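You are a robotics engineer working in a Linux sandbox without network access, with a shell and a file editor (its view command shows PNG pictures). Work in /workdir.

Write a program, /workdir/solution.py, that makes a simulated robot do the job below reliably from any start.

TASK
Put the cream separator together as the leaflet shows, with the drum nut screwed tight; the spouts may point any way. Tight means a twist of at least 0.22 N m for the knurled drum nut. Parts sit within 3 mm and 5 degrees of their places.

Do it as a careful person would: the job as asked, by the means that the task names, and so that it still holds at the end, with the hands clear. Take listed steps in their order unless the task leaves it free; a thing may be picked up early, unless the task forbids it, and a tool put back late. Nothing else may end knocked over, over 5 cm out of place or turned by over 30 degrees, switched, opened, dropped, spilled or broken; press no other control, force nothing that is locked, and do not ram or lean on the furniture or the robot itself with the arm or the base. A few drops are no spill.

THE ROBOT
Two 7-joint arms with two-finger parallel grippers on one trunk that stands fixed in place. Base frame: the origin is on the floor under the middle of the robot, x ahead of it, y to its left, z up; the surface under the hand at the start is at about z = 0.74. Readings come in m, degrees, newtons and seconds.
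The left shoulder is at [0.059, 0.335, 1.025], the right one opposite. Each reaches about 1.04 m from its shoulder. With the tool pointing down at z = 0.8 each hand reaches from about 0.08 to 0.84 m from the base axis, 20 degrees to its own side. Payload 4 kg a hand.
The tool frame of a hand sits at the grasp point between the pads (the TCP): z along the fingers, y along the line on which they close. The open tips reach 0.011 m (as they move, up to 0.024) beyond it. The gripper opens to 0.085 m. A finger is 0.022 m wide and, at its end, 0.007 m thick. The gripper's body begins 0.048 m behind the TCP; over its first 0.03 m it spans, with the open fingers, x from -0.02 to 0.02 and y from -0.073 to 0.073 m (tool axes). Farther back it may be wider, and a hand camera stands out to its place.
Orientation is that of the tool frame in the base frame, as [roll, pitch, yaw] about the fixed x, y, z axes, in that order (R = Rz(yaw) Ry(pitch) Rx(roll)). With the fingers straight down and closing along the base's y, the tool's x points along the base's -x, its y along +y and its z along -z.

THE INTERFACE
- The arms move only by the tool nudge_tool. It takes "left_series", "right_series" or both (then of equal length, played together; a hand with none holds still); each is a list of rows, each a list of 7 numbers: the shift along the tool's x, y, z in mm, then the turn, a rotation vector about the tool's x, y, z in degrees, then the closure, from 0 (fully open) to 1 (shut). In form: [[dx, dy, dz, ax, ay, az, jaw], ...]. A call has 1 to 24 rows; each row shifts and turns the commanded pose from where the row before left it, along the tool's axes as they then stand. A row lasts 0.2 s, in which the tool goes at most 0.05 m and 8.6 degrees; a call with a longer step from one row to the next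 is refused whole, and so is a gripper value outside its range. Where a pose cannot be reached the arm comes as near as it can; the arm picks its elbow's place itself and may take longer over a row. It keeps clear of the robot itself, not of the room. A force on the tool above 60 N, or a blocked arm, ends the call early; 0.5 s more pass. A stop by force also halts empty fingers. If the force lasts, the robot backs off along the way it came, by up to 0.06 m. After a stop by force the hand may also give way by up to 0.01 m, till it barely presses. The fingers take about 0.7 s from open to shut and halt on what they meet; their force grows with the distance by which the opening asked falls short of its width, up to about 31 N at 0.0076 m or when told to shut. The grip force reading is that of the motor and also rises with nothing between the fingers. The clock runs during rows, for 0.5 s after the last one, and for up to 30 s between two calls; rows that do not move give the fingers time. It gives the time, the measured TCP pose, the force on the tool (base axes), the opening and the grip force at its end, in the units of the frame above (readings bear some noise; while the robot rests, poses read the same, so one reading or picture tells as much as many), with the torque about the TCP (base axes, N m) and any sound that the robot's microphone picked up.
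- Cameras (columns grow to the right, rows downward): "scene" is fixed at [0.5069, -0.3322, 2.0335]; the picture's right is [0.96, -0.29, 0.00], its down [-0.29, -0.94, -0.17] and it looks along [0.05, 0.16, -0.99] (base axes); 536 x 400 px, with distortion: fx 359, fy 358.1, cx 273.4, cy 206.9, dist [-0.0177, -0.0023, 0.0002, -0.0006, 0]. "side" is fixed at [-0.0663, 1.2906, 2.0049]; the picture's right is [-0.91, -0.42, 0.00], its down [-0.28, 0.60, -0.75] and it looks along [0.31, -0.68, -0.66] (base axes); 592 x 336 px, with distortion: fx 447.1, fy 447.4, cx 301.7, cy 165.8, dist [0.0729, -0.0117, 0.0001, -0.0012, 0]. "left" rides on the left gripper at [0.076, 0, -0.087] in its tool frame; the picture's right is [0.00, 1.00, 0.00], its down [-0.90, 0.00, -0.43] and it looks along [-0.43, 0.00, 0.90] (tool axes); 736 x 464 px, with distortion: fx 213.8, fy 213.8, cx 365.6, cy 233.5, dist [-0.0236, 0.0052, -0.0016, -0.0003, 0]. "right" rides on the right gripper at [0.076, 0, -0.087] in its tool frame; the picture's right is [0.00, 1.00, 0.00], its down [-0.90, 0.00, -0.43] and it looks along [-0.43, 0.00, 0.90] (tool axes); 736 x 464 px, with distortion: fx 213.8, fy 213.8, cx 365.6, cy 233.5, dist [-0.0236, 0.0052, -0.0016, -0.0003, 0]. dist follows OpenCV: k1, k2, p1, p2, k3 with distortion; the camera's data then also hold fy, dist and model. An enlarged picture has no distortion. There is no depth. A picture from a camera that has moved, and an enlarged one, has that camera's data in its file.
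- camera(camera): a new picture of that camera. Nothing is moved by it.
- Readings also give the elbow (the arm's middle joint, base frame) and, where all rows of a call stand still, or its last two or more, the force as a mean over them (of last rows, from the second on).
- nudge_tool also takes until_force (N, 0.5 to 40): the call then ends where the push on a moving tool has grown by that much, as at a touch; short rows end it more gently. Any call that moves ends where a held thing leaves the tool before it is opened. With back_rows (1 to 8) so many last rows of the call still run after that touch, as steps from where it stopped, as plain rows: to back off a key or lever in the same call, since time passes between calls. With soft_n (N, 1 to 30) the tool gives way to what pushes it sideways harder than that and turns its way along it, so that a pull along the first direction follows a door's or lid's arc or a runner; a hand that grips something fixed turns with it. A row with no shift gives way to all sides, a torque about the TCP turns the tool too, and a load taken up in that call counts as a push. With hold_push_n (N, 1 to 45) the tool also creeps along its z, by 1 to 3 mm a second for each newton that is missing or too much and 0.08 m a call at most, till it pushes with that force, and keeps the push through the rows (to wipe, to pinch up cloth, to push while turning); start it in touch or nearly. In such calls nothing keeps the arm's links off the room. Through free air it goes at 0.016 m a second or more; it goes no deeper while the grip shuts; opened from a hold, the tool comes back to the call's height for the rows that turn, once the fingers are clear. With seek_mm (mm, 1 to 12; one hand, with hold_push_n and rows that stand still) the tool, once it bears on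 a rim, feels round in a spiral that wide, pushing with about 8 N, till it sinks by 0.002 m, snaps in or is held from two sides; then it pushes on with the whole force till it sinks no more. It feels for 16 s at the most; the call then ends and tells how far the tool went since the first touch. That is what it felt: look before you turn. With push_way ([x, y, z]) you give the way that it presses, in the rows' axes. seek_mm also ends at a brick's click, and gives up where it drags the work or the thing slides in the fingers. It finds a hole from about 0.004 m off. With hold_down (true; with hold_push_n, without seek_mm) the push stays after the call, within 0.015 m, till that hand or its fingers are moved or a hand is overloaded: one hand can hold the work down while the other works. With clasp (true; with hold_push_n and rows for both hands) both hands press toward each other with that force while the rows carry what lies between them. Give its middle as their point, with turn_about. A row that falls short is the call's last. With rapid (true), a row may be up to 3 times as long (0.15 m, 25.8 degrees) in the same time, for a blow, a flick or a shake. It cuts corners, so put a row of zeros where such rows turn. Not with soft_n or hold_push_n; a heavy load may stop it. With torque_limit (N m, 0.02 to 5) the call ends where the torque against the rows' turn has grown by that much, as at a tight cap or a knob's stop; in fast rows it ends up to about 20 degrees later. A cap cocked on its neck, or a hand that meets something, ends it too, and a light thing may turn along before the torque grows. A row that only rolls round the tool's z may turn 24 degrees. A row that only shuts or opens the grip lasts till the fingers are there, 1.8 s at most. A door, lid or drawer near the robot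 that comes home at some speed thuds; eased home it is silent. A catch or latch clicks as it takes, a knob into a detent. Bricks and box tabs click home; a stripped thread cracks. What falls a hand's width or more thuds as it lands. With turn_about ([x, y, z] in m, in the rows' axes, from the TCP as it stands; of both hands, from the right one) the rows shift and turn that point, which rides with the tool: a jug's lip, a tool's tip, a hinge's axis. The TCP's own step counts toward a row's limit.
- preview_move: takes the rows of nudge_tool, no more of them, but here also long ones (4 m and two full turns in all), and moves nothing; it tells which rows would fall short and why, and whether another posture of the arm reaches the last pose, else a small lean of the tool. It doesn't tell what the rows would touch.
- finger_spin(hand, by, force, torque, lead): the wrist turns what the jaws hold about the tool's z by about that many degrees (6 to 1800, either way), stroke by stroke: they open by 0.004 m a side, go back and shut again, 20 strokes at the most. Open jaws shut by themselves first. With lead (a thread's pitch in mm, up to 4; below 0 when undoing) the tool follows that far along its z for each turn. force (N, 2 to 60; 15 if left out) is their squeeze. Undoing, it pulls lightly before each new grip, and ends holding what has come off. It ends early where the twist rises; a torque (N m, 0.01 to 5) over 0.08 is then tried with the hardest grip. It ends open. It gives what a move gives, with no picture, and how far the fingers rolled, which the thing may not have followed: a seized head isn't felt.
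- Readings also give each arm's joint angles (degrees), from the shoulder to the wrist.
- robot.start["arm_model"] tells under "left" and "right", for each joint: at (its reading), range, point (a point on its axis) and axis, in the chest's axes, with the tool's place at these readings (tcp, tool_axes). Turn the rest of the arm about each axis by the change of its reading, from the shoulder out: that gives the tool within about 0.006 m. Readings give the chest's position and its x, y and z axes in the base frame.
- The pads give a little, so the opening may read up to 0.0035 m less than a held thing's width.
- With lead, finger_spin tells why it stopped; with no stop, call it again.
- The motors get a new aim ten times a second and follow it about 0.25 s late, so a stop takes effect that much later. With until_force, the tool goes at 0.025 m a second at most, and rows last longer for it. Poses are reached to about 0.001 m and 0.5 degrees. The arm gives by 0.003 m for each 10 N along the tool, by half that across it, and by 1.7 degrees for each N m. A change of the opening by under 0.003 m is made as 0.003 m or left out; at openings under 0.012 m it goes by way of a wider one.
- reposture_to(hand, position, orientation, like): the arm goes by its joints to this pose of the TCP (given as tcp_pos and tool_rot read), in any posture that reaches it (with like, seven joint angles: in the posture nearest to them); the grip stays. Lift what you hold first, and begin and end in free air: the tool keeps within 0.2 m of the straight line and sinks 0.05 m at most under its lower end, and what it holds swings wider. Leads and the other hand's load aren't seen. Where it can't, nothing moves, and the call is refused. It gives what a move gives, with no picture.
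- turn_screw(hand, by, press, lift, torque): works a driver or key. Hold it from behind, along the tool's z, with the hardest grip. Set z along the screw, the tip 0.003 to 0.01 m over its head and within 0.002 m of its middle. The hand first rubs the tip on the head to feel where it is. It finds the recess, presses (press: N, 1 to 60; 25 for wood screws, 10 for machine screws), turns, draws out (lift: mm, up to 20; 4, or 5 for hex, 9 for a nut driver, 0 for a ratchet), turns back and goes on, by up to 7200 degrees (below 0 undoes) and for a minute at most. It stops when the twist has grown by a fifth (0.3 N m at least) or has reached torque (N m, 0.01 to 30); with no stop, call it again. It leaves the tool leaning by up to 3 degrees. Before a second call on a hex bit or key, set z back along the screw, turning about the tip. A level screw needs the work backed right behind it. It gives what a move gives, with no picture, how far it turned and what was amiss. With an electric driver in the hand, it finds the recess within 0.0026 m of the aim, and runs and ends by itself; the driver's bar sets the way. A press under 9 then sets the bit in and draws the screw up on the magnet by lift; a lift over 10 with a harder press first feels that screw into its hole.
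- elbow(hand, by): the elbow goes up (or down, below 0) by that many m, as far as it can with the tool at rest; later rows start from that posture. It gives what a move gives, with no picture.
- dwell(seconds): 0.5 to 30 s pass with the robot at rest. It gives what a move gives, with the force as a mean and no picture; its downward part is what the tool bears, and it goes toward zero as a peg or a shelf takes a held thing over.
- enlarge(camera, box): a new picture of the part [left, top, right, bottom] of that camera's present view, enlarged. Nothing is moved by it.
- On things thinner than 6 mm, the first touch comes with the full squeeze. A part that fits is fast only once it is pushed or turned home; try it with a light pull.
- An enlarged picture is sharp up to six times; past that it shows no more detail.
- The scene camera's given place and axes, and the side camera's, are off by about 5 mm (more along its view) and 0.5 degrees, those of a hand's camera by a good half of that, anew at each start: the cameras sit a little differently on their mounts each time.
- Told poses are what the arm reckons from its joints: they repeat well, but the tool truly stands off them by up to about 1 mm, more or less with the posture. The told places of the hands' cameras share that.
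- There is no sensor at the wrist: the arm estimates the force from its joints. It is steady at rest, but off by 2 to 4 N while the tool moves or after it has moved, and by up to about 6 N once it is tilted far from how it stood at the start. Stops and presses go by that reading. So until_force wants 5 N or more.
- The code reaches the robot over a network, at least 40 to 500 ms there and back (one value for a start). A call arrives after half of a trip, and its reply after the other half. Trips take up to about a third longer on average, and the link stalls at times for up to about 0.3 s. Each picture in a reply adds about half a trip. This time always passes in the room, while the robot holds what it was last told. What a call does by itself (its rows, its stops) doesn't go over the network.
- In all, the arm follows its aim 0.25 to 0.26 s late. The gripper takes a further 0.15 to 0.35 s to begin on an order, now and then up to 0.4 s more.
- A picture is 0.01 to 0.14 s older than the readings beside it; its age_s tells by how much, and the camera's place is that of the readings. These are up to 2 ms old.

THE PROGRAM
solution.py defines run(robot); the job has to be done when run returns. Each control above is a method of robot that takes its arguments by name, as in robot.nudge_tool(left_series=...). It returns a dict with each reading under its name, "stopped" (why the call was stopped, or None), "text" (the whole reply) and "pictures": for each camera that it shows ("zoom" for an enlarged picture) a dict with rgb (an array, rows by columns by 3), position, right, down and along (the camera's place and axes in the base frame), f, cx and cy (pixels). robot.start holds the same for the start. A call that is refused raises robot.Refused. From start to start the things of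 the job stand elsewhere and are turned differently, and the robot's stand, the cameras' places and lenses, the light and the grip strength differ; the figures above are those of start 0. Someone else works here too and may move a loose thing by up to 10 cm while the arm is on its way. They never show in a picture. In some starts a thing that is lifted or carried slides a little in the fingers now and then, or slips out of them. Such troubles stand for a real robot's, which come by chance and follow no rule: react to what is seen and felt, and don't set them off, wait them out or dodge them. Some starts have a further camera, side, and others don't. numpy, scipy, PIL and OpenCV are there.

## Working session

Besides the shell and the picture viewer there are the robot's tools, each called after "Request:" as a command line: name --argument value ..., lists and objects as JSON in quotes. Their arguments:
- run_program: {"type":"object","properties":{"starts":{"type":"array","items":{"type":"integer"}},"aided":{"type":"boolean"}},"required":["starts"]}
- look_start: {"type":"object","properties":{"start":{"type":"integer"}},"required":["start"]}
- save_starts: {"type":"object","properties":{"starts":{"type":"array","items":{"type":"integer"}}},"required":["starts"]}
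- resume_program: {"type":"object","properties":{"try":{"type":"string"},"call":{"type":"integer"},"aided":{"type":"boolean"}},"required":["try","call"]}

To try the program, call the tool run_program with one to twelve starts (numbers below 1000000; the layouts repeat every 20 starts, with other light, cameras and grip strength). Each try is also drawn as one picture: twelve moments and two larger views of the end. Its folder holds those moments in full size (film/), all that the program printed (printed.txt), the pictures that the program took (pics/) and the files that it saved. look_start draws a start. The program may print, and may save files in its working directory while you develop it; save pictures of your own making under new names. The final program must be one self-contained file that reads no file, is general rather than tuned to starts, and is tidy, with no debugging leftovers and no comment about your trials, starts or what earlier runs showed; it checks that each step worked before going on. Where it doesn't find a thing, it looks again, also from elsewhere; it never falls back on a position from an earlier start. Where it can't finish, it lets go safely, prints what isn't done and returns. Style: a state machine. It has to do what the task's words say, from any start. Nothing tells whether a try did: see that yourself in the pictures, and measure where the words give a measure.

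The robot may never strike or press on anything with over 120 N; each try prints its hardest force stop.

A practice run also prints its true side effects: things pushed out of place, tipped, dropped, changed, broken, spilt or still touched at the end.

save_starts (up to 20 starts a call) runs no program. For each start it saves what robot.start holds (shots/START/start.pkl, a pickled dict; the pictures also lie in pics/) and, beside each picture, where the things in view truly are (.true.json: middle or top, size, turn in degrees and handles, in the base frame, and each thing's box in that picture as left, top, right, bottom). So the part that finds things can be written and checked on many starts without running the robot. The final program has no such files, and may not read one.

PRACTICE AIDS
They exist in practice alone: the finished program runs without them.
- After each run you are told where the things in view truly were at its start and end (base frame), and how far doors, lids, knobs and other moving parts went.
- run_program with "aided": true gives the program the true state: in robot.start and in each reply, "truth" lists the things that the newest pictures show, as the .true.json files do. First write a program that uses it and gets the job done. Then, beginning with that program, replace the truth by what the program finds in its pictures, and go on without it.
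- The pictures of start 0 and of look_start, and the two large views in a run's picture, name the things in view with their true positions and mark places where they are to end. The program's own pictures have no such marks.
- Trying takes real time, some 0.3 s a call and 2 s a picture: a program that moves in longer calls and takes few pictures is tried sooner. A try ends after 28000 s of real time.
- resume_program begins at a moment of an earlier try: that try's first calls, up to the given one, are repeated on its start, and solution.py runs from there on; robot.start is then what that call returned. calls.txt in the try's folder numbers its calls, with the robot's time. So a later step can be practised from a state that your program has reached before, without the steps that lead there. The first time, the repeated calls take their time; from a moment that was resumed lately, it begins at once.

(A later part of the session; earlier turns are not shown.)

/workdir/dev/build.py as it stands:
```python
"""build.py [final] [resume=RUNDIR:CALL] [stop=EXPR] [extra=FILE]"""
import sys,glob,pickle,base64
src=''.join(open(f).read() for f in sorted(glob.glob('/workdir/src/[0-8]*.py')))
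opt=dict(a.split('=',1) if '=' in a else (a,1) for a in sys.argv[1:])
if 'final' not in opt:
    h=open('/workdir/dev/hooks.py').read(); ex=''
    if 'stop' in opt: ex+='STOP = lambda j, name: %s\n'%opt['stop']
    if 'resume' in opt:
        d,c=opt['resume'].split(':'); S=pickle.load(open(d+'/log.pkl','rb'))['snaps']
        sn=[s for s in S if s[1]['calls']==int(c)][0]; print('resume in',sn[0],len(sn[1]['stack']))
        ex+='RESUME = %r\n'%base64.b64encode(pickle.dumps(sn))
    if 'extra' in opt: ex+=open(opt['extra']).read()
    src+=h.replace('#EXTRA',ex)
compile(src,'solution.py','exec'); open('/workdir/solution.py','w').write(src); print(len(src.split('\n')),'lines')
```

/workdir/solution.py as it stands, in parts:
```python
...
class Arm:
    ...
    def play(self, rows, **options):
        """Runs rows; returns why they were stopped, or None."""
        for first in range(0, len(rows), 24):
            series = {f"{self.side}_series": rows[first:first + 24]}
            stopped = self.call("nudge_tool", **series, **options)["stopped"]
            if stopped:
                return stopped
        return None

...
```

View /workdir/dev/o.png

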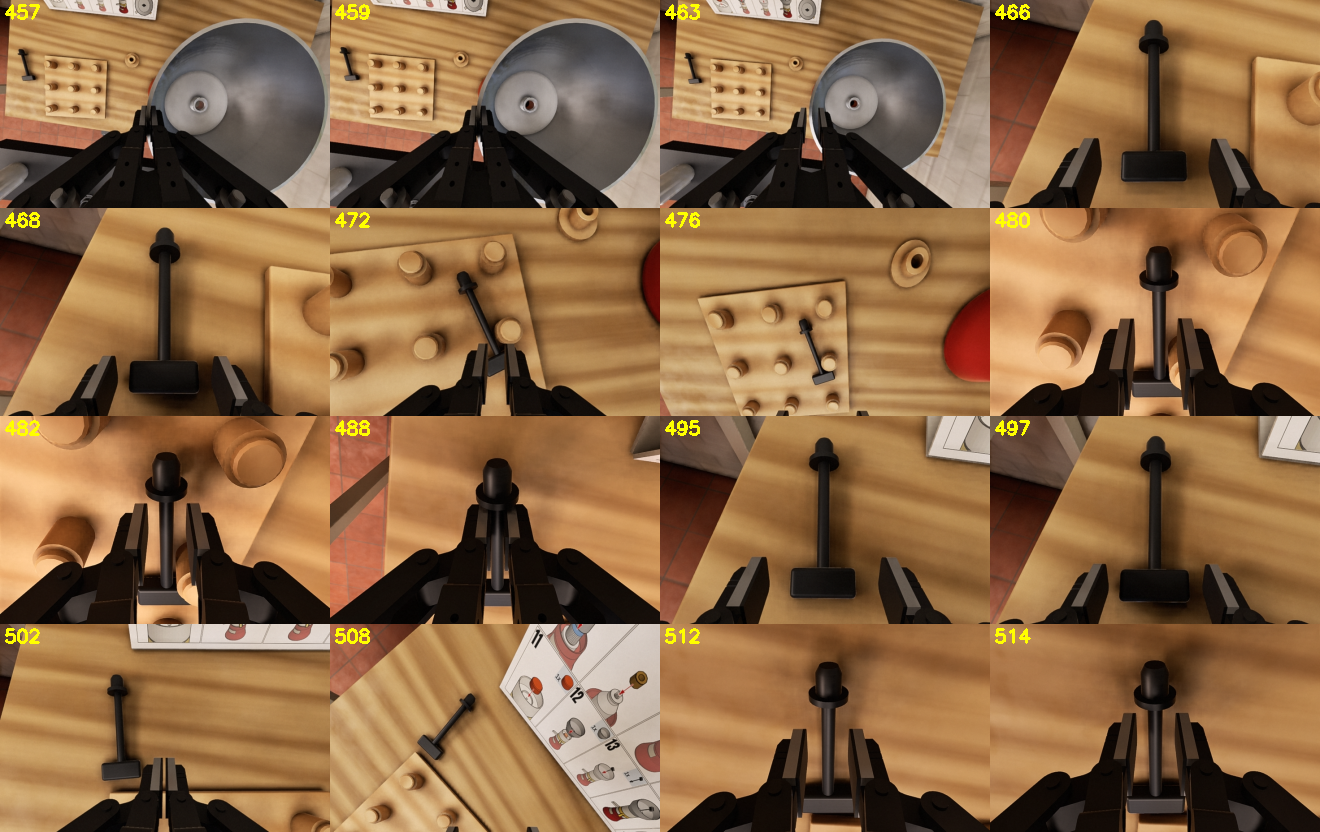

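Request:
run_program --starts '[224,225,226,227,228,229,230,231,232,233,234,235]'

```text
start 224: the program ran to its end; ended at 864 s after 428 calls; force stops 0; side effects: none; picture: runs/074_start224/film.png
truly, at the start (base frame, m): separator motor base middle [0.58, -0.25, 0.796], turned -90.0 degrees; drum base middle [0.382, -0.082, 0.787], turned -89.0 degrees; brass distributor middle [0.428, -0.19, 0.768], turned 99.0 degrees; cone disc middle [0.513, 0.162, 0.771], turned -88.0 degrees; cone disc middle [0.517, 0.074, 0.771], turned -88.0 degrees; cone disc middle [0.52, -0.014, 0.771], turned -88.0 degrees; cone disc middle [0.601, 0.166, 0.771], turned -88.0 degrees; cone disc middle [0.605, 0.078, 0.771], turned -88.0 degrees; cone disc middle [0.608, -0.01, 0.771], turned -88.0 degrees; cone disc middle [0.689, 0.17, 0.771], turned -88.0 degrees; cone disc middle [0.693, 0.082, 0.771], turned -88.0 degrees; blue parting cone middle [0.696, -0.006, 0.776], turned -88.0 degrees; drum hood middle [0.412, -0.29, 0.774], turned -172.0 degrees; white skim spout middle [0.387, -0.509, 0.756], turned -166.0 degrees; yellow cream spout middle [0.784, -0.369, 0.756], turned 172.0 degrees; float chamber middle [0.578, -0.663, 0.774], turned 84.0 degrees
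truly, at the end (base frame, m): separator motor base middle [0.58, -0.25, 0.796], turned -90.0 degrees; drum base middle [0.58, -0.25, 0.875], turned -94.0 degrees; brass distributor middle [0.581, -0.25, 0.869], turned 93.0 degrees; cone disc middle [0.581, -0.25, 0.875], turned -91.0 degrees; cone disc middle [0.581, -0.25, 0.864], turned -90.0 degrees; cone disc middle [0.581, -0.25, 0.856], turned -88.0 degrees; cone disc middle [0.581, -0.25, 0.871], turned -80.0 degrees; cone disc middle [0.581, -0.25, 0.86], turned -91.0 degrees; cone disc middle [0.58, -0.25, 0.852], turned -88.0 degrees; cone disc middle [0.58, -0.25, 0.879], turned -101.0 degrees; cone disc middle [0.582, -0.25, 0.867], turned -89.0 degrees; blue parting cone middle [0.58, -0.251, 0.888], turned -93.0 degrees; drum hood middle [0.58, -0.251, 0.875], turned -178.0 degrees; white skim spout middle [0.55, -0.247, 0.862], turned -97.0 degrees; yellow cream spout middle [0.592, -0.23, 0.888], turned 149.0 degrees; float chamber middle [0.58, -0.249, 0.932], turned 85.0 degrees
The separator is put together; the drum nut took at least 0.46 N m.

start 225: the program ran to its end; ended at 970 s after 500 calls; force stops 0; side effects: none; picture: runs/074_start225/film.png
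truly, at the start (base frame, m): separator motor base middle [0.65, -0.274, 0.796], turned 88.0 degrees; drum base middle [0.323, -0.083, 0.787], turned -68.0 degrees; brass distributor middle [0.417, -0.194, 0.768], turned 69.0 degrees; cone disc middle [0.301, 0.254, 0.771], turned -98.0 degrees; cone disc middle [0.289, 0.167, 0.771], turned -98.0 degrees; cone disc middle [0.277, 0.079, 0.771], turned -98.0 degrees; cone disc middle [0.388, 0.241, 0.771], turned -98.0 degrees; cone disc middle [0.376, 0.154, 0.771], turned -98.0 degrees; cone disc middle [0.364, 0.067, 0.771], turned -98.0 degrees; cone disc middle [0.476, 0.229, 0.771], turned -98.0 degrees; cone disc middle [0.463, 0.142, 0.771], turned -98.0 degrees; blue parting cone middle [0.451, 0.055, 0.776], turned -98.0 degrees; drum hood middle [0.402, -0.321, 0.774], turned 116.0 degrees; white skim spout middle [0.281, -0.646, 0.756], turned 13.0 degrees; yellow cream spout middle [0.499, -0.472, 0.756], turned 87.0 degrees; float chamber middle [0.516, -0.649, 0.774], turned 16.0 degrees
truly, at the end (base frame, m): separator motor base middle [0.65, -0.274, 0.796], turned 88.0 degrees; drum base middle [0.65, -0.274, 0.875], turned -96.0 degrees; brass distributor middle [0.651, -0.274, 0.869], turned 63.0 degrees; cone disc middle [0.65, -0.275, 0.879], turned -123.0 degrees; cone disc middle [0.65, -0.275, 0.871], turned -109.0 degrees; cone disc middle [0.651, -0.275, 0.864], turned -170.0 degrees; cone disc middle [0.65, -0.276, 0.875], turned -117.0 degrees; cone disc middle [0.651, -0.274, 0.86], turned -118.0 degrees; cone disc middle [0.652, -0.274, 0.852], turned -114.0 degrees; cone disc middle [0.65, -0.274, 0.867], turned -122.0 degrees; cone disc middle [0.651, -0.274, 0.856], turned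 -113.0 degrees; blue parting cone middle [0.65, -0.275, 0.888], turned -100.0 degrees; drum hood middle [0.649, -0.275, 0.875], turned 108.0 degrees; white skim spout middle [0.658, -0.303, 0.862], turned 15.0 degrees; yellow cream spout middle [0.673, -0.273, 0.888], turned 91.0 degrees; float chamber middle [0.649, -0.274, 0.932], turned 17.0 degrees
Setback at 236 s: the right arm did not get where it was sent: stopped in row 3 (right hand): the held thing left the tool; the commanded pose is now the measured one.
The separator is put together; the drum nut took at least 0.27 N m.

start 226: the program ran to its end; ended at 932 s after 439 calls; force stops 0; side effects: none; picture: runs/074_start226/film.png
truly, at the start (base frame, m): separator motor base middle [0.707, -0.127, 0.796], turned -175.0 degrees; drum base middle [0.427, -0.06, 0.787], turned -73.0 degrees; brass distributor middle [0.317, -0.079, 0.768], turned -115.0 degrees; cone disc middle [0.327, 0.351, 0.771], turned -83.0 degrees; cone disc middle [0.338, 0.264, 0.771], turned -83.0 degrees; cone disc middle [0.348, 0.177, 0.771], turned -83.0 degrees; cone disc middle [0.415, 0.362, 0.771], turned -83.0 degrees; cone disc middle [0.425, 0.274, 0.771], turned -83.0 degrees; cone disc middle [0.435, 0.187, 0.771], turned -83.0 degrees; cone disc middle [0.502, 0.372, 0.771], turned -83.0 degrees; cone disc middle [0.512, 0.285, 0.771], turned -83.0 degrees; blue parting cone middle [0.523, 0.197, 0.776], turned -83.0 degrees; drum hood middle [0.427, -0.205, 0.774], turned 171.0 degrees; white skim spout middle [0.37, -0.468, 0.756], turned -177.0 degrees; yellow cream spout middle [0.582, -0.341, 0.756], turned 85.0 degrees; float chamber middle [0.534, -0.541, 0.774], turned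 91.0 degrees
truly, at the end (base frame, m): separator motor base middle [0.707, -0.127, 0.796], turned -175.0 degrees; drum base middle [0.707, -0.127, 0.875], turned -89.0 degrees; brass distributor middle [0.707, -0.127, 0.869], turned -68.0 degrees; cone disc middle [0.707, -0.126, 0.879], turned -109.0 degrees; cone disc middle [0.706, -0.127, 0.867], turned -102.0 degrees; cone disc middle [0.707, -0.128, 0.86], turned -102.0 degrees; cone disc middle [0.706, -0.126, 0.875], turned -113.0 degrees; cone disc middle [0.707, -0.128, 0.864], turned -97.0 degrees; cone disc middle [0.707, -0.127, 0.852], turned -90.0 degrees; cone disc middle [0.707, -0.127, 0.871], turned -92.0 degrees; cone disc middle [0.706, -0.127, 0.856], turned -124.0 degrees; blue parting cone middle [0.707, -0.127, 0.888], turned -83.0 degrees; drum hood middle [0.707, -0.127, 0.875], turned -121.0 degrees; white skim spout middle [0.724, -0.101, 0.862], turned 147.0 degrees; yellow cream spout middle [0.73, -0.131, 0.888], turned 82.0 degrees; float chamber middle [0.707, -0.128, 0.932], turned 90.0 degrees
Setback at 749 s: the float chamber is not where it was.
The separator is put together; the drum nut took at least 0.44 N m.

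start 227: the program ran to its end; ended at 878 s after 433 calls; force stops 0; side effects: none; picture: runs/074_start227/film.png
truly, at the start (base frame, m): separator motor base middle [0.503, -0.212, 0.796], turned 175.0 degrees; drum base middle [0.419, -0.02, 0.787], turned -99.0 degrees; brass distributor middle [0.321, -0.163, 0.768], turned -146.0 degrees; cone disc middle [0.465, 0.303, 0.771], turned -101.0 degrees; cone disc middle [0.448, 0.216, 0.771], turned -101.0 degrees; cone disc middle [0.431, 0.13, 0.771], turned -101.0 degrees; cone disc middle [0.551, 0.286, 0.771], turned -101.0 degrees; cone disc middle [0.534, 0.2, 0.771], turned -101.0 degrees; cone disc middle [0.518, 0.113, 0.771], turned -101.0 degrees; cone disc middle [0.637, 0.27, 0.771], turned -101.0 degrees; cone disc middle [0.621, 0.183, 0.771], turned -101.0 degrees; blue parting cone middle [0.604, 0.097, 0.776], turned -101.0 degrees; drum hood middle [0.322, -0.29, 0.774], turned -78.0 degrees; white skim spout middle [0.354, -0.505, 0.756], turned 37.0 degrees; yellow cream spout middle [0.575, -0.418, 0.756], turned 94.0 degrees; float chamber middle [0.556, -0.602, 0.774], turned -88.0 degrees
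truly, at the end (base frame, m): separator motor base middle [0.563, -0.244, 0.796], turned 176.0 degrees; drum base middle [0.563, -0.244, 0.875], turned -98.0 degrees; brass distributor middle [0.563, -0.244, 0.869], turned -144.0 degrees; cone disc middle [0.563, -0.244, 0.879], turned -112.0 degrees; cone disc middle [0.564, -0.243, 0.867], turned -107.0 degrees; cone disc middle [0.564, -0.244, 0.856], turned -112.0 degrees; cone disc middle [0.564, -0.244, 0.875], turned -106.0 degrees; cone disc middle [0.563, -0.244, 0.864], turned -123.0 degrees; cone disc middle [0.563, -0.244, 0.852], turned -110.0 degrees; cone disc middle [0.564, -0.244, 0.871], turned -86.0 degrees; cone disc middle [0.563, -0.244, 0.86], turned -109.0 degrees; blue parting cone middle [0.563, -0.244, 0.888], turned -107.0 degrees; drum hood middle [0.563, -0.244, 0.875], turned -84.0 degrees; white skim spout middle [0.585, -0.265, 0.862], turned 48.0 degrees; yellow cream spout middle [0.573, -0.224, 0.888], turned 155.0 degrees; float chamber middle [0.563, -0.245, 0.932], turned -94.0 degrees
Setback at 104 s: the separator is not where it was.
The separator is put together; the drum nut took at least 0.45 N m.

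start 228: the program ran to its end; ended at 918 s after 484 calls; force stops 0; side effects: none; picture: runs/074_start228/film.png
truly, at the start (base frame, m): separator motor base middle [0.501, -0.173, 0.796], turned -75.0 degrees; drum base middle [0.325, 0.036, 0.787], turned -74.0 degrees; brass distributor middle [0.259, -0.08, 0.768], turned 40.0 degrees; cone disc middle [0.359, 0.361, 0.771], turned -101.0 degrees; cone disc middle [0.342, 0.274, 0.771], turned -101.0 degrees; cone disc middle [0.326, 0.188, 0.771], turned -101.0 degrees; cone disc middle [0.446, 0.344, 0.771], turned -101.0 degrees; cone disc middle [0.429, 0.258, 0.771], turned -101.0 degrees; cone disc middle [0.412, 0.171, 0.771], turned -101.0 degrees; cone disc middle [0.532, 0.327, 0.771], turned -101.0 degrees; cone disc middle [0.515, 0.241, 0.771], turned -101.0 degrees; blue parting cone middle [0.498, 0.154, 0.776], turned -101.0 degrees; drum hood middle [0.321, -0.233, 0.774], turned 128.0 degrees; white skim spout middle [0.323, -0.453, 0.756], turned -5.0 degrees; yellow cream spout middle [0.743, -0.229, 0.756], turned 96.0 degrees; float chamber middle [0.503, -0.479, 0.774], turned 103.0 degrees
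truly, at the end (base frame, m): separator motor base middle [0.501, -0.173, 0.796], turned -75.0 degrees; drum base middle [0.501, -0.173, 0.875], turned -79.0 degrees; brass distributor middle [0.501, -0.173, 0.869], turned 36.0 degrees; cone disc middle [0.501, -0.173, 0.879], turned -104.0 degrees; cone disc middle [0.501, -0.173, 0.867], turned -110.0 degrees; cone disc middle [0.501, -0.172, 0.856], turned -103.0 degrees; cone disc middle [0.501, -0.173, 0.875], turned -104.0 degrees; cone disc middle [0.501, -0.173, 0.864], turned -120.0 degrees; cone disc middle [0.501, -0.172, 0.852], turned -101.0 degrees; cone disc middle [0.501, -0.173, 0.871], turned -122.0 degrees; cone disc middle [0.501, -0.173, 0.86], turned -113.0 degrees; blue parting cone middle [0.501, -0.172, 0.888], turned -112.0 degrees; drum hood middle [0.501, -0.172, 0.875], turned 115.0 degrees; white skim spout middle [0.478, -0.194, 0.862], turned -46.0 degrees; yellow cream spout middle [0.523, -0.17, 0.888], turned 98.0 degrees; float chamber middle [0.5, -0.174, 0.932], turned 106.0 degrees
Setback at 393 s: the drum hood is not where it was.
The separator is put together; the drum nut took at least 0.32 N m.

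start 229: the program ran to its end; ended at 1515 s after 475 calls; force stops 0; side effects: none; picture: runs/074_start229/film.png
truly, at the start (base frame, m): separator motor base middle [0.536, -0.186, 0.796], turned -179.0 degrees; drum base middle [0.431, -0.027, 0.787], turned 166.0 degrees; brass distributor middle [0.296, -0.093, 0.768], turned -121.0 degrees; cone disc middle [0.36, 0.339, 0.771], turned -97.0 degrees; cone disc middle [0.35, 0.251, 0.771], turned -97.0 degrees; cone disc middle [0.339, 0.164, 0.771], turned -97.0 degrees; cone disc middle [0.447, 0.328, 0.771], turned -97.0 degrees; cone disc middle [0.437, 0.241, 0.771], turned -97.0 degrees; cone disc middle [0.427, 0.154, 0.771], turned -97.0 degrees; cone disc middle [0.535, 0.318, 0.771], turned -97.0 degrees; cone disc middle [0.524, 0.231, 0.771], turned -97.0 degrees; blue parting cone middle [0.514, 0.143, 0.776], turned -97.0 degrees; drum hood middle [0.301, -0.248, 0.774], turned -100.0 degrees; white skim spout middle [0.485, -0.389, 0.756], turned -1.0 degrees; yellow cream spout middle [0.761, -0.195, 0.756], turned -178.0 degrees; float chamber middle [0.522, -0.627, 0.774], turned -4.0 degrees
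truly, at the end (base frame, m): separator motor base middle [0.598, -0.129, 0.796], turned -175.0 degrees; drum base middle [0.598, -0.129, 0.876], turned -172.0 degrees; brass distributor middle [0.599, -0.129, 0.869], turned -129.0 degrees; cone disc middle [0.598, -0.13, 0.879], turned -136.0 degrees; cone disc middle [0.598, -0.129, 0.871], turned -100.0 degrees; cone disc middle [0.599, -0.129, 0.86], turned -93.0 degrees; cone disc middle [0.598, -0.129, 0.875], turned -100.0 degrees; cone disc middle [0.599, -0.129, 0.864], turned -104.0 degrees; cone disc middle [0.598, -0.129, 0.852], turned -102.0 degrees; cone disc middle [0.598, -0.129, 0.867], turned -82.0 degrees; cone disc middle [0.599, -0.129, 0.856], turned -99.0 degrees; blue parting cone middle [0.598, -0.13, 0.888], turned -82.0 degrees; drum hood middle [0.301, -0.248, 0.774], turned -100.0 degrees; white skim spout middle [0.485, -0.389, 0.756], turned -1.0 degrees; yellow cream spout middle [0.761, -0.195, 0.756], turned -178.0 degrees; float chamber middle [0.522, -0.627, 0.774], turned -4.0 degrees
Setback at 112 s: the separator is not where it was.
Setback at 471 s: the parting cone is not seen on its seat.
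Setback at 671 s: the parting cone is not to be found.
Setback at 886 s: the parting cone is not to be found.
Setback at 1091 s: the parting cone is not to be found.
Setback at 1304 s: the parting cone is not to be found.
Setback at 1508 s: the parting cone is not to be found.
Not put together: parting cone, drum hood, drum nut, skim spout, cream spout, float chamber, float, bowl, tap. Last trouble: the parting cone is not to be found.

start 230: the program ran to its end; ended at 1127 s after 468 calls; force stops 0; side effects: none; picture: runs/074_start230/film.png
truly, at the start (base frame, m): separator motor base middle [0.629, -0.207, 0.796], turned -95.0 degrees; drum base middle [0.445, -0.035, 0.787], turned -167.0 degrees; brass distributor middle [0.451, -0.217, 0.768], turned -155.0 degrees; cone disc middle [0.457, 0.245, 0.771], turned -79.0 degrees; cone disc middle [0.474, 0.158, 0.771], turned -79.0 degrees; cone disc middle [0.49, 0.072, 0.771], turned -79.0 degrees; cone disc middle [0.544, 0.261, 0.771], turned -79.0 degrees; cone disc middle [0.56, 0.174, 0.771], turned -79.0 degrees; cone disc middle [0.576, 0.088, 0.771], turned -79.0 degrees; cone disc middle [0.63, 0.277, 0.771], turned -79.0 degrees; cone disc middle [0.647, 0.191, 0.771], turned -79.0 degrees; blue parting cone middle [0.663, 0.104, 0.776], turned -79.0 degrees; drum hood middle [0.696, -0.409, 0.774], turned -69.0 degrees; white skim spout middle [0.462, -0.42, 0.756], turned 0.0 degrees; yellow cream spout middle [0.891, -0.319, 0.756], turned 157.0 degrees; float chamber middle [0.663, -0.639, 0.774], turned 65.0 degrees
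truly, at the end (base frame, m): separator motor base middle [0.629, -0.207, 0.796], turned -95.0 degrees; drum base middle [0.629, -0.207, 0.875], turned 171.0 degrees; brass distributor middle [0.63, -0.207, 0.869], turned -158.0 degrees; cone disc middle [0.63, -0.207, 0.875], turned -98.0 degrees; cone disc middle [0.63, -0.207, 0.864], turned -81.0 degrees; cone disc middle [0.63, -0.207, 0.856], turned -79.0 degrees; cone disc middle [0.63, -0.207, 0.871], turned -87.0 degrees; cone disc middle [0.63, -0.207, 0.86], turned -84.0 degrees; cone disc middle [0.63, -0.207, 0.852], turned -83.0 degrees; cone disc middle [0.63, -0.207, 0.879], turned -89.0 degrees; cone disc middle [0.63, -0.207, 0.867], turned -108.0 degrees; blue parting cone middle [0.63, -0.207, 0.888], turned -92.0 degrees; drum hood middle [0.63, -0.207, 0.875], turned -72.0 degrees; white skim spout middle [0.638, -0.236, 0.862], turned 18.0 degrees; yellow cream spout middle [0.646, -0.192, 0.888], turned 130.0 degrees; float chamber middle [0.63, -0.207, 0.932], turned 66.0 degrees
Setback at 1025 s: the right arm did not get where it was sent: stopped in row 6 (right hand): the held thing left the tool; the commanded pose is now the measured one.
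The separator is put together; the drum nut took at least 0.32 N m.

start 231: the program ran to its end; ended at 1099 s after 464 calls; force stops 0; side effects: none; picture: runs/074_start231/film.png
truly, at the start (base frame, m): separator motor base middle [0.572, -0.093, 0.796], turned -89.0 degrees; drum base middle [0.382, 0.051, 0.787], turned 46.0 degrees; brass distributor middle [0.424, -0.057, 0.768], turned -102.0 degrees; cone disc middle [0.436, 0.401, 0.771], turned -107.0 degrees; cone disc middle [0.411, 0.317, 0.771], turned -107.0 degrees; cone disc middle [0.385, 0.232, 0.771], turned -107.0 degrees; cone disc middle [0.521, 0.375, 0.771], turned -107.0 degrees; cone disc middle [0.495, 0.291, 0.771], turned -107.0 degrees; cone disc middle [0.469, 0.207, 0.771], turned -107.0 degrees; cone disc middle [0.605, 0.349, 0.771], turned -107.0 degrees; cone disc middle [0.579, 0.265, 0.771], turned -107.0 degrees; blue parting cone middle [0.553, 0.181, 0.776], turned -107.0 degrees; drum hood middle [0.387, -0.196, 0.774], turned -21.0 degrees; white skim spout middle [0.415, -0.434, 0.756], turned -13.0 degrees; yellow cream spout middle [0.623, -0.3, 0.756], turned 90.0 degrees; float chamber middle [0.583, -0.45, 0.774], turned 95.0 degrees
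truly, at the end (base frame, m): separator motor base middle [0.572, -0.093, 0.796], turned -89.0 degrees; drum base middle [0.572, -0.093, 0.875], turned -3.0 degrees; brass distributor middle [0.572, -0.093, 0.869], turned -105.0 degrees; cone disc middle [0.572, -0.094, 0.879], turned -145.0 degrees; cone disc middle [0.572, -0.093, 0.867], turned -122.0 degrees; cone disc middle [0.573, -0.093, 0.86], turned -109.0 degrees; cone disc middle [0.572, -0.094, 0.875], turned -115.0 degrees; cone disc middle [0.572, -0.093, 0.864], turned -110.0 degrees; cone disc middle [0.573, -0.094, 0.852], turned -108.0 degrees; cone disc middle [0.572, -0.093, 0.871], turned -118.0 degrees; cone disc middle [0.572, -0.093, 0.856], turned -102.0 degrees; blue parting cone middle [0.572, -0.094, 0.888], turned -109.0 degrees; drum hood middle [0.572, -0.093, 0.875], turned -22.0 degrees; white skim spout middle [0.551, -0.113, 0.862], turned -46.0 degrees; yellow cream spout middle [0.581, -0.071, 0.888], turned 159.0 degrees; float chamber middle [0.573, -0.092, 0.932], turned 92.0 degrees
Setback at 981 s: the bowl is not where it was.
The separator is put together; the drum nut took at least 0.27 N m.

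start 232: the program ran to its end; ended at 863 s after 416 calls; force stops 0; side effects: none; picture: runs/074_start232/film.png
truly, at the start (base frame, m): separator motor base middle [0.533, -0.275, 0.796], turned 3.0 degrees; drum base middle [0.384, -0.088, 0.787], turned -95.0 degrees; brass distributor middle [0.487, -0.134, 0.768], turned -91.0 degrees; cone disc middle [0.385, 0.192, 0.771], turned -84.0 degrees; cone disc middle [0.394, 0.104, 0.771], turned -84.0 degrees; cone disc middle [0.403, 0.016, 0.771], turned -84.0 degrees; cone disc middle [0.472, 0.201, 0.771], turned -84.0 degrees; cone disc middle [0.481, 0.113, 0.771], turned -84.0 degrees; cone disc middle [0.49, 0.025, 0.771], turned -84.0 degrees; cone disc middle [0.56, 0.209, 0.771], turned -84.0 degrees; cone disc middle [0.569, 0.122, 0.771], turned -84.0 degrees; blue parting cone middle [0.578, 0.034, 0.776], turned -84.0 degrees; drum hood middle [0.38, -0.269, 0.774], turned 98.0 degrees; white skim spout middle [0.398, -0.627, 0.756], turned -32.0 degrees; yellow cream spout middle [0.625, -0.465, 0.756], turned 91.0 degrees; float chamber middle [0.59, -0.643, 0.774], turned -89.0 degrees
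truly, at the end (base frame, m): separator motor base middle [0.533, -0.275, 0.796], turned 3.0 degrees; drum base middle [0.533, -0.275, 0.875], turned -91.0 degrees; brass distributor middle [0.533, -0.275, 0.869], turned -120.0 degrees; cone disc middle [0.533, -0.275, 0.879], turned -102.0 degrees; cone disc middle [0.533, -0.276, 0.867], turned -90.0 degrees; cone disc middle [0.534, -0.276, 0.856], turned -86.0 degrees; cone disc middle [0.533, -0.275, 0.871], turned -91.0 degrees; cone disc middle [0.533, -0.275, 0.86], turned -87.0 degrees; cone disc middle [0.534, -0.276, 0.852], turned -86.0 degrees; cone disc middle [0.533, -0.275, 0.875], turned -104.0 degrees; cone disc middle [0.533, -0.275, 0.864], turned -89.0 degrees; blue parting cone middle [0.533, -0.275, 0.888], turned -94.0 degrees; drum hood middle [0.532, -0.275, 0.875], turned 90.0 degrees; white skim spout middle [0.516, -0.301, 0.862], turned -33.0 degrees; yellow cream spout middle [0.55, -0.29, 0.888], turned 49.0 degrees; float chamber middle [0.532, -0.275, 0.932], turned -90.0 degrees
The separator is put together; the drum nut took at least 0.31 N m.

start 233: the program ran to its end; ended at 1016 s after 482 calls; force stops 0; side effects: none; picture: runs/074_start233/film.png
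truly, at the start (base frame, m): separator motor base middle [0.535, -0.103, 0.796], turned -89.0 degrees; drum base middle [0.36, 0.055, 0.787], turned -90.0 degrees; brass distributor middle [0.376, -0.039, 0.768], turned 152.0 degrees; cone disc middle [0.364, 0.34, 0.771], turned -95.0 degrees; cone disc middle [0.357, 0.253, 0.771], turned -95.0 degrees; cone disc middle [0.35, 0.165, 0.771], turned -95.0 degrees; cone disc middle [0.452, 0.333, 0.771], turned -95.0 degrees; cone disc middle [0.445, 0.246, 0.771], turned -95.0 degrees; cone disc middle [0.438, 0.158, 0.771], turned -95.0 degrees; cone disc middle [0.539, 0.326, 0.771], turned -95.0 degrees; cone disc middle [0.532, 0.238, 0.771], turned -95.0 degrees; blue parting cone middle [0.525, 0.151, 0.776], turned -95.0 degrees; drum hood middle [0.359, -0.139, 0.774], turned 23.0 degrees; white skim spout middle [0.38, -0.411, 0.756], turned -177.0 degrees; yellow cream spout middle [0.659, -0.271, 0.756], turned 90.0 degrees; float chamber middle [0.531, -0.462, 0.774], turned -89.0 degrees
truly, at the end (base frame, m): separator motor base middle [0.535, -0.103, 0.796], turned -89.0 degrees; drum base middle [0.535, -0.103, 0.875], turned -93.0 degrees; brass distributor middle [0.535, -0.103, 0.869], turned 141.0 degrees; cone disc middle [0.535, -0.103, 0.879], turned -141.0 degrees; cone disc middle [0.535, -0.103, 0.867], turned -98.0 degrees; cone disc middle [0.534, -0.103, 0.856], turned -96.0 degrees; cone disc middle [0.534, -0.103, 0.875], turned -101.0 degrees; cone disc middle [0.535, -0.103, 0.864], turned -120.0 degrees; cone disc middle [0.534, -0.103, 0.852], turned -101.0 degrees; cone disc middle [0.534, -0.103, 0.871], turned -101.0 degrees; cone disc middle [0.535, -0.103, 0.86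], turned -102.0 degrees; blue parting cone middle [0.535, -0.103, 0.888], turned -100.0 degrees; drum hood middle [0.535, -0.103, 0.875], turned 20.0 degrees; white skim spout middle [0.541, -0.073, 0.862], turned 169.0 degrees; yellow cream spout middle [0.558, -0.098, 0.888], turned 101.0 degrees; float chamber middle [0.535, -0.103, 0.932], turned -91.0 degrees
Setback at 247 s: the left arm did not get where it was sent: stopped in row 12 (left hand): the held thing left the tool; the commanded pose is now the measured one.
The separator is put together; the drum nut took at least 0.29 N m.

start 234: the program ran to its end; ended at 872 s after 474 calls; force stops 0; side effects: none; picture: runs/074_start234/film.png
truly, at the start (base frame, m): separator motor base middle [0.48, -0.2, 0.796], turned -90.0 degrees; drum base middle [0.287, -0.073, 0.787], turned 11.0 degrees; brass distributor middle [0.38, -0.337, 0.768], turned 52.0 degrees; cone disc middle [0.298, 0.219, 0.771], turned -78.0 degrees; cone disc middle [0.316, 0.133, 0.771], turned -78.0 degrees; cone disc middle [0.335, 0.047, 0.771], turned -78.0 degrees; cone disc middle [0.384, 0.237, 0.771], turned -78.0 degrees; cone disc middle [0.402, 0.151, 0.771], turned -78.0 degrees; cone disc middle [0.421, 0.065, 0.771], turned -78.0 degrees; cone disc middle [0.47, 0.256, 0.771], turned -78.0 degrees; cone disc middle [0.488, 0.169, 0.771], turned -78.0 degrees; blue parting cone middle [0.507, 0.083, 0.776], turned -78.0 degrees; drum hood middle [0.324, -0.217, 0.774], turned 36.0 degrees; white skim spout middle [0.291, -0.545, 0.756], turned -17.0 degrees; yellow cream spout middle [0.53, -0.423, 0.756], turned 98.0 degrees; float chamber middle [0.49, -0.59, 0.774], turned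 -89.0 degrees
truly, at the end (base frame, m): separator motor base middle [0.48, -0.2, 0.796], turned -90.0 degrees; drum base middle [0.48, -0.2, 0.875], turned -4.0 degrees; brass distributor middle [0.48, -0.199, 0.869], turned 43.0 degrees; cone disc middle [0.481, -0.198, 0.879], turned -87.0 degrees; cone disc middle [0.48, -0.198, 0.867], turned -86.0 degrees; cone disc middle [0.48, -0.199, 0.856], turned -78.0 degrees; cone disc middle [0.48, -0.198, 0.871], turned -82.0 degrees; cone disc middle [0.48, -0.199, 0.86], turned -81.0 degrees; cone disc middle [0.48, -0.199, 0.852], turned -71.0 degrees; cone disc middle [0.481, -0.198, 0.875], turned -91.0 degrees; cone disc middle [0.481, -0.199, 0.864], turned -80.0 degrees; blue parting cone middle [0.481, -0.199, 0.888], turned -81.0 degrees; drum hood middle [0.481, -0.2, 0.875], turned 32.0 degrees; white skim spout middle [0.463, -0.224, 0.862], turned -34.0 degrees; yellow cream spout middle [0.503, -0.196, 0.888], turned 101.0 degrees; float chamber middle [0.48, -0.202, 0.932], turned -86.0 degrees
The separator is put together; the drum nut took at least 0.48 N m.

start 235: the program ran to its end; ended at 1005 s after 491 calls; force stops 0; side effects: none; picture: runs/074_start235/film.png
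truly, at the start (base frame, m): separator motor base middle [0.763, -0.317, 0.796], turned -97.0 degrees; drum base middle [0.28, -0.08, 0.787], turned -78.0 degrees; brass distributor middle [0.417, -0.221, 0.768], turned 85.0 degrees; cone disc middle [0.325, 0.251, 0.771], turned -104.0 degrees; cone disc middle [0.305, 0.166, 0.771], turned -104.0 degrees; cone disc middle [0.284, 0.08, 0.771], turned -104.0 degrees; cone disc middle [0.411, 0.23, 0.771], turned -104.0 degrees; cone disc middle [0.39, 0.145, 0.771], turned -104.0 degrees; cone disc middle [0.369, 0.059, 0.771], turned -104.0 degrees; cone disc middle [0.496, 0.209, 0.771], turned -104.0 degrees; cone disc middle [0.475, 0.124, 0.771], turned -104.0 degrees; blue parting cone middle [0.455, 0.039, 0.776], turned -104.0 degrees; drum hood middle [0.307, -0.192, 0.774], turned -77.0 degrees; white skim spout middle [0.31, -0.537, 0.756], turned -8.0 degrees; yellow cream spout middle [0.506, -0.455, 0.756], turned 88.0 degrees; float chamber middle [0.537, -0.633, 0.774], turned -51.0 degrees
truly, at the end (base frame, m): separator motor base middle [0.763, -0.317, 0.796], turned -97.0 degrees; drum base middle [0.763, -0.317, 0.875], turned -11.0 degrees; brass distributor middle [0.764, -0.318, 0.869], turned 157.0 degrees; cone disc middle [0.764, -0.318, 0.879], turned -146.0 degrees; cone disc middle [0.764, -0.318, 0.875], turned -118.0 degrees; cone disc middle [0.764, -0.318, 0.867], turned -103.0 degrees; cone disc middle [0.764, -0.318, 0.871], turned -155.0 degrees; cone disc middle [0.764, -0.318, 0.864], turned -139.0 degrees; cone disc middle [0.764, -0.317, 0.856], turned -108.0 degrees; cone disc middle [0.764, -0.317, 0.86], turned -127.0 degrees; cone disc middle [0.764, -0.318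, 0.852], turned -125.0 degrees; blue parting cone middle [0.764, -0.318, 0.888], turned -125.0 degrees; drum hood middle [0.764, -0.318, 0.875], turned -53.0 degrees; white skim spout middle [0.741, -0.338, 0.862], turned -48.0 degrees; yellow cream spout middle [0.779, -0.333, 0.888], turned 44.0 degrees; float chamber middle [0.762, -0.318, 0.932], turned -52.0 degrees
The separator is put together; the drum nut took at least 0.38 N m.
```

```bash
cd /workdir; cmp solution.py backup/final_m.py && echo same; awk '$2>440 && $2<500' runs/074_start229/calls.txt | tr '\n' ';' | sed 's/nudge_tool/n/g; s/ s / /g'; echo; grep -n enlarge runs/074_start229/calls.txt | awk '{print NR": "$0}' | awk '$3>440 && $3<520' ; ls runs/074_start229/pics | grep zoom.png | awk '{print NR": "$0}' | sed -n '66,84p' | tr '\n' ' '
```

```text
same
193 440.6 n;194 440.9 enlarge;195 443.5 n;196 443.9 enlarge;197 446.2 n;198 447.9 n;199 452.8 n;200 453.1 enlarge;201 456.1 n;202 456.4 enlarge;203 460.7 n;204 461.0 enlarge;205 462.7 n;206 464.2 n;207 465.6 n;208 467.9 n;209 468.2 enlarge;210 469.9 n;211 471.3 n;212 471.6 enlarge;213 472.9 n;214 474.5 n;215 477.2 n;216 477.5 enlarge;217 484.9 n;218 485.2 enlarge;219 494.1 n;220 494.4 enlarge;
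66: 194:194 440.9 s enlarge
67: 196:196 443.9 s enlarge
68: 200:200 453.1 s enlarge
69: 202:202 456.4 s enlarge
70: 204:204 461.0 s enlarge
71: 209:209 468.2 s enlarge
72: 212:212 471.6 s enlarge
73: 216:216 477.5 s enlarge
74: 218:218 485.2 s enlarge
75: 220:220 494.4 s enlarge
76: 222:222 502.9 s enlarge
77: 224:224 510.7 s enlarge
66: 228_zoom.png 67: 230_zoom.png 68: 234_zoom.png 69: 236_zoom.png 70: 239_zoom.png 71: 244_zoom.png 72: 247_zoom.png 73: 251_zoom.png 74: 253_zoom.png 75: 256_zoom.png 76: 258_zoom.png 77: 260_zoom.png 78: 264_zoom.png 79: 266_zoom.png 80: 268_zoom.png 81: 272_zoom.png 82: 274_zoom.png 83: 276_zoom.png 84: 280_zoom.png 
```

```bash
cd /workdir && sed -n 133,215p src/30_vision.py; sed -n 189,214p src/35_find.py
```

```text
class Sighting:
    """Things laid onto the edges in a view by one common move.

    `things` are the moved ones; `shown` is the number of their edge points that nothing hides,
    `count` the number that the picture confirms, `support` their share, and `weakest` that
    share among the edges of the direction for which it is least.
    """

    def __init__(self, view, things, others, doubt, pivot=None, frame=np.eye(3)):
        self.view, self.things, self.others = view, list(things), others
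        self.pivot = things[0].place if pivot is None else pivot
        self.doubt, self.frame = doubt, frame
        self.support, self.weakest, self.shown, self.count, self.total = 0.0, 0.0, 0, 0, np.zeros(6)
        if self.search():
            self.settle()

    @property
    def thing(self):
        return self.things[0]

    def shift(self, move):
        rotation, self.total = turn(self.frame @ move[3:]), self.total + move
        pivot = self.pivot + self.frame @ move[:3]
        self.things = [Thing(t.shape, pivot + rotation @ (t.place - self.pivot), rotation @ t.axes)
                       for t in self.things]
        self.pivot = pivot

    def search(self):
        """Finds the pose roughly: the best of many random moves breed finer ones."""
        starts, ends = self.view.edges(self.things, self.others)
        if len(starts) < 8:
            return False
        keep = slice(None, None, len(starts) // 150 + 1)
        starts, normals = starts[keep], self.view.normals(starts, ends)[keep]
        probes = self.view.project(displaced(starts, np.diag(self.doubt), self.pivot, self.frame))
        probes = ((probes - self.view.project(starts)) * normals).sum(-1)
        pixels = np.sqrt((probes ** 2).sum(axis=0).mean())
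        random, best, scale = np.random.default_rng(0), np.zeros((1, 6)), 1.2
        while True:
            moves = np.repeat(best, 720 // len(best), axis=0)
            moves = np.vstack([best, moves + random.normal(size=moves.shape) * self.doubt * scale])
            blur = np.clip(0.22 * pixels * scale, 0.6, 6.0)
            field = sample(cv2.GaussianBlur(self.view.field, (0, 0), blur),
                           self.view.project(displaced(starts, moves, self.pivot, self.frame)))
            score = (field * doubled(normals)).sum(-1).mean(-1)
            score *= 1 - 0.01 * ((moves / (self.doubt + 1e-9)) ** 2).sum(-1)
            best = moves[np.argsort(-score)[:24]]
            if pixels * scale < 0.8:
                self.shift(best[0])
                return True
            scale *= 0.55

    def settle(self):
        """Finds the pose finely, by least squares on the nearest edges."""
        starts, ends = self.view.edges(self.things, self.others)
        if len(starts) < 8:
            return
        for width in (3.0, 2.0, 1.5, 1.5, 1.5):
            normals = self.view.normals(starts, ends)
            gaps, clear = self.view.trace(starts, normals)
            pixels = self.view.project(starts)
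            probes = displaced(starts, np.diag(self.doubt) * 0.01, self.pivot, self.frame)
            slopes = 100 * ((self.view.project(probes) - pixels) * normals).sum(-1)
            weights = clear * np.maximum(1 - (gaps / width) ** 2, 0) ** 2
            step = np.linalg.solve((slopes * weights) @ slopes.T + np.eye(6),
                                   slopes @ (weights * gaps) - self.total / (self.doubt + 1e-9))
            move = step * self.doubt
            starts, ends = (displaced(p, move[None], self.pivot, self.frame)[0] for p in (starts, ends))
            self.shift(move)
        found = (clear > 0.4) & (abs(gaps) < 1.3)
        self.support, self.shown, self.count = float(found.mean()), len(found), int(found.sum())
        weights = (normals @ level(np.arange(0.0, 180.0, 15.0))[:, :2].T) ** 4
        self.weakest = ((found @ weights + 1) / (weights.sum(axis=0) + 1)).min()
        self.points, self.normals = starts[found] - self.thing.place, normals[found]
        self.targets = ((pixels * normals).sum(-1) + gaps)[found]


    """Sightings of a shape that may lie in any way among known things; best first."""
    others = [thing for thing in others if len(thing.shape.circles)]
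    pegs = [thing for thing in others if thing.shape is PEG and shape in CONES]
    view, eye = view.without([thing for thing in others if thing not in pegs]), view.camera()[0]
    places = Plan(view).round_things(shape, 0.0, 3) + [peg.place + PEG_SHELF * UP for peg in pegs]
    upright, sightings = [Thing(shape, place) for place in places], []
    for thing in [*upright, *islice(likely_poses(view, shape, terrain), 32)]:
        frame = swing(UP, unit(eye - thing.middle))
        near = [other for other in others if apart(other, thing) < 0.2]
        rough = Sighting(view, [thing], near, spread(2, 2, 12, 8, 8, 6), thing.middle, frame)
        if rough.support < 0.4:
            continue
        propped = Sighting(view, rough.things, near, spread(1, 1, 5, 3, 3, 2), rough.thing.middle, frame)
        propped.support -= 0.06
        for seen in (propped, sight_resting(view, at_rest(rough.thing, eye), near, 2)):
            points = seen.thing.to_base(shape.probe)
            floating = seen is propped and (terrain.lack(points * [1, 1, 0], 6, 0) < TABLE + 4 * MM
                                            or terrain.lack(points, 6, 0) < -0.015)
            seen.support -= off_paint(view, seen.thing) / 2
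            if seen.support > 0.55 and seen.weakest > 0.45 and seen.count > 40 and not (
                    floating or terrain.buries(seen.thing) > 0.25 or seen.thing.lowest < TABLE - 4 * MM):
                sightings.append(seen)
    return sorted(sightings, key=merit, reverse=True)


def right_way_round(view, thing, others):
```

```bash
cd /workdir && python3 - <<'E'
import cv2,numpy as np
T=[]
for n in (239,244,247,251,253,256):
    b=cv2.resize(cv2.imread(f'runs/074_start229/pics/{n}_zoom.png'),(520,328),interpolation=cv2.INTER_AREA); cv2.putText(b,str(n),(4,18),0,0.6,(0,255,255),2); T.append(b)
cv2.imwrite('dev/o.png',np.vstack([np.hstack(T[:3]),np.hstack(T[3:])]))
E
python3 dev/build.py "stop=j.setbacks>=1 and len(j.stack)==11 or len(j.stack)>=13"
```

```text
2521 lines
```

View /workdir/dev/o.png

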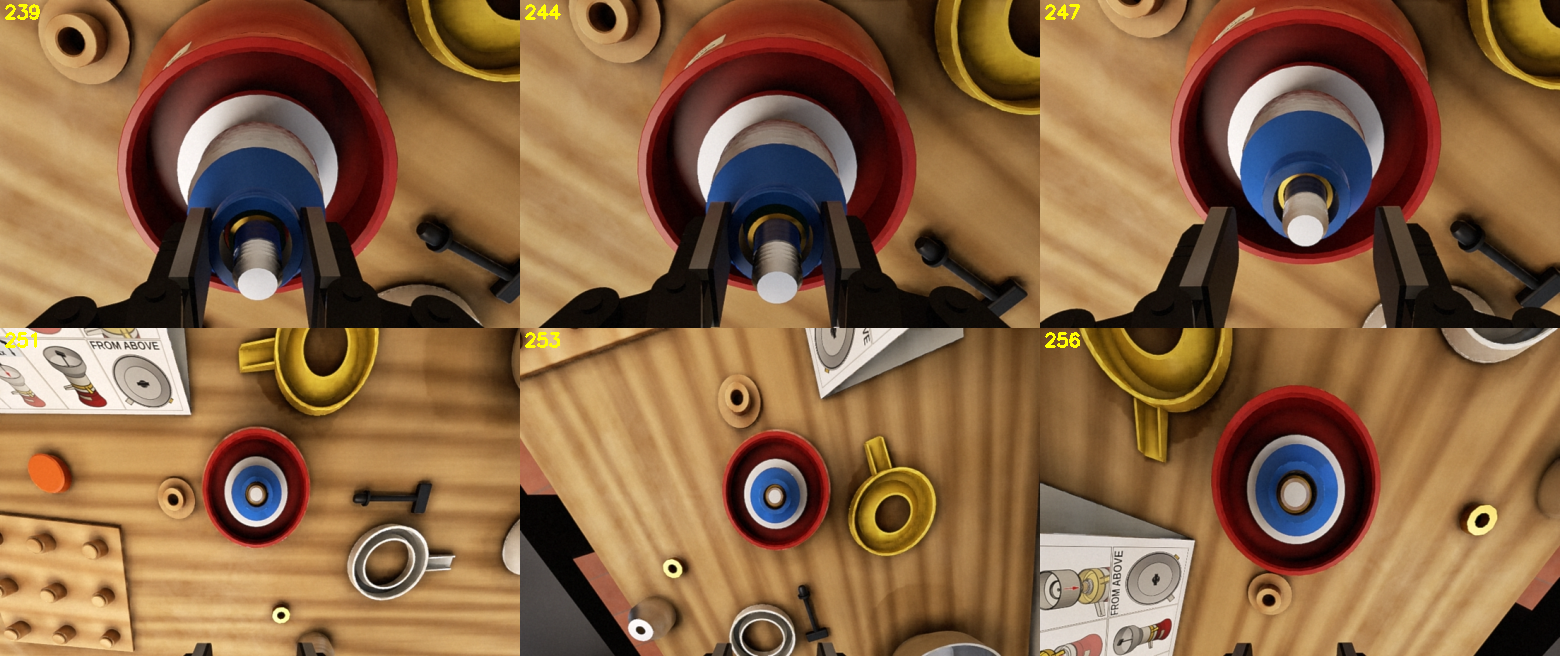

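Request:
run_program --starts '[229]'

```text
start 229: the program ran to its end; ended at 578 s after 281 calls; force stops 0; side effects: none; picture: runs/075_start229/film.png
truly, at the start (base frame, m): separator motor base middle [0.536, -0.186, 0.796], turned -179.0 degrees; drum base middle [0.431, -0.027, 0.787], turned 166.0 degrees; brass distributor middle [0.296, -0.093, 0.768], turned -121.0 degrees; cone disc middle [0.36, 0.339, 0.771], turned -97.0 degrees; cone disc middle [0.35, 0.251, 0.771], turned -97.0 degrees; cone disc middle [0.339, 0.164, 0.771], turned -97.0 degrees; cone disc middle [0.447, 0.328, 0.771], turned -97.0 degrees; cone disc middle [0.437, 0.241, 0.771], turned -97.0 degrees; cone disc middle [0.427, 0.154, 0.771], turned -97.0 degrees; cone disc middle [0.535, 0.318, 0.771], turned -97.0 degrees; cone disc middle [0.524, 0.231, 0.771], turned -97.0 degrees; blue parting cone middle [0.514, 0.143, 0.776], turned -97.0 degrees; drum hood middle [0.301, -0.248, 0.774], turned -100.0 degrees; white skim spout middle [0.485, -0.389, 0.756], turned -1.0 degrees; yellow cream spout middle [0.761, -0.195, 0.756], turned -178.0 degrees; float chamber middle [0.522, -0.627, 0.774], turned -4.0 degrees
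truly, at the end (base frame, m): separator motor base middle [0.536, -0.186, 0.796], turned -179.0 degrees; drum base middle [0.537, -0.186, 0.876], turned -178.0 degrees; brass distributor middle [0.537, -0.186, 0.869], turned -128.0 degrees; cone disc middle [0.537, -0.186, 0.879], turned -114.0 degrees; cone disc middle [0.537, -0.185, 0.867], turned -109.0 degrees; cone disc middle [0.538, -0.186, 0.856], turned -92.0 degrees; cone disc middle [0.537, -0.186, 0.875], turned -97.0 degrees; cone disc middle [0.537, -0.186, 0.864], turned -108.0 degrees; cone disc middle [0.537, -0.186, 0.852], turned -102.0 degrees; cone disc middle [0.537, -0.186, 0.871], turned -69.0 degrees; cone disc middle [0.538, -0.186, 0.86], turned -107.0 degrees; blue parting cone middle [0.537, -0.186, 0.888], turned -81.0 degrees; drum hood middle [0.537, -0.186, 0.875], turned -88.0 degrees; white skim spout middle [0.485, -0.389, 0.756], turned -1.0 degrees; yellow cream spout middle [0.761, -0.195, 0.756], turned -178.0 degrees; float chamber middle [0.522, -0.627, 0.774], turned -4.0 degrees
Setback at 484 s: the drum hood sticks 2 mm over its seat.
Setback at 509 s: the drum hood sticks 2 mm over its seat.
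Setback at 534 s: the drum hood sticks 2 mm over its seat.
stack 13 ['#223 the drum hood sticks 2 mm over its seat', '#240 the drum hood sticks 2 mm over its seat', '#257 the drum hood sticks 2 mm over its seat']
```

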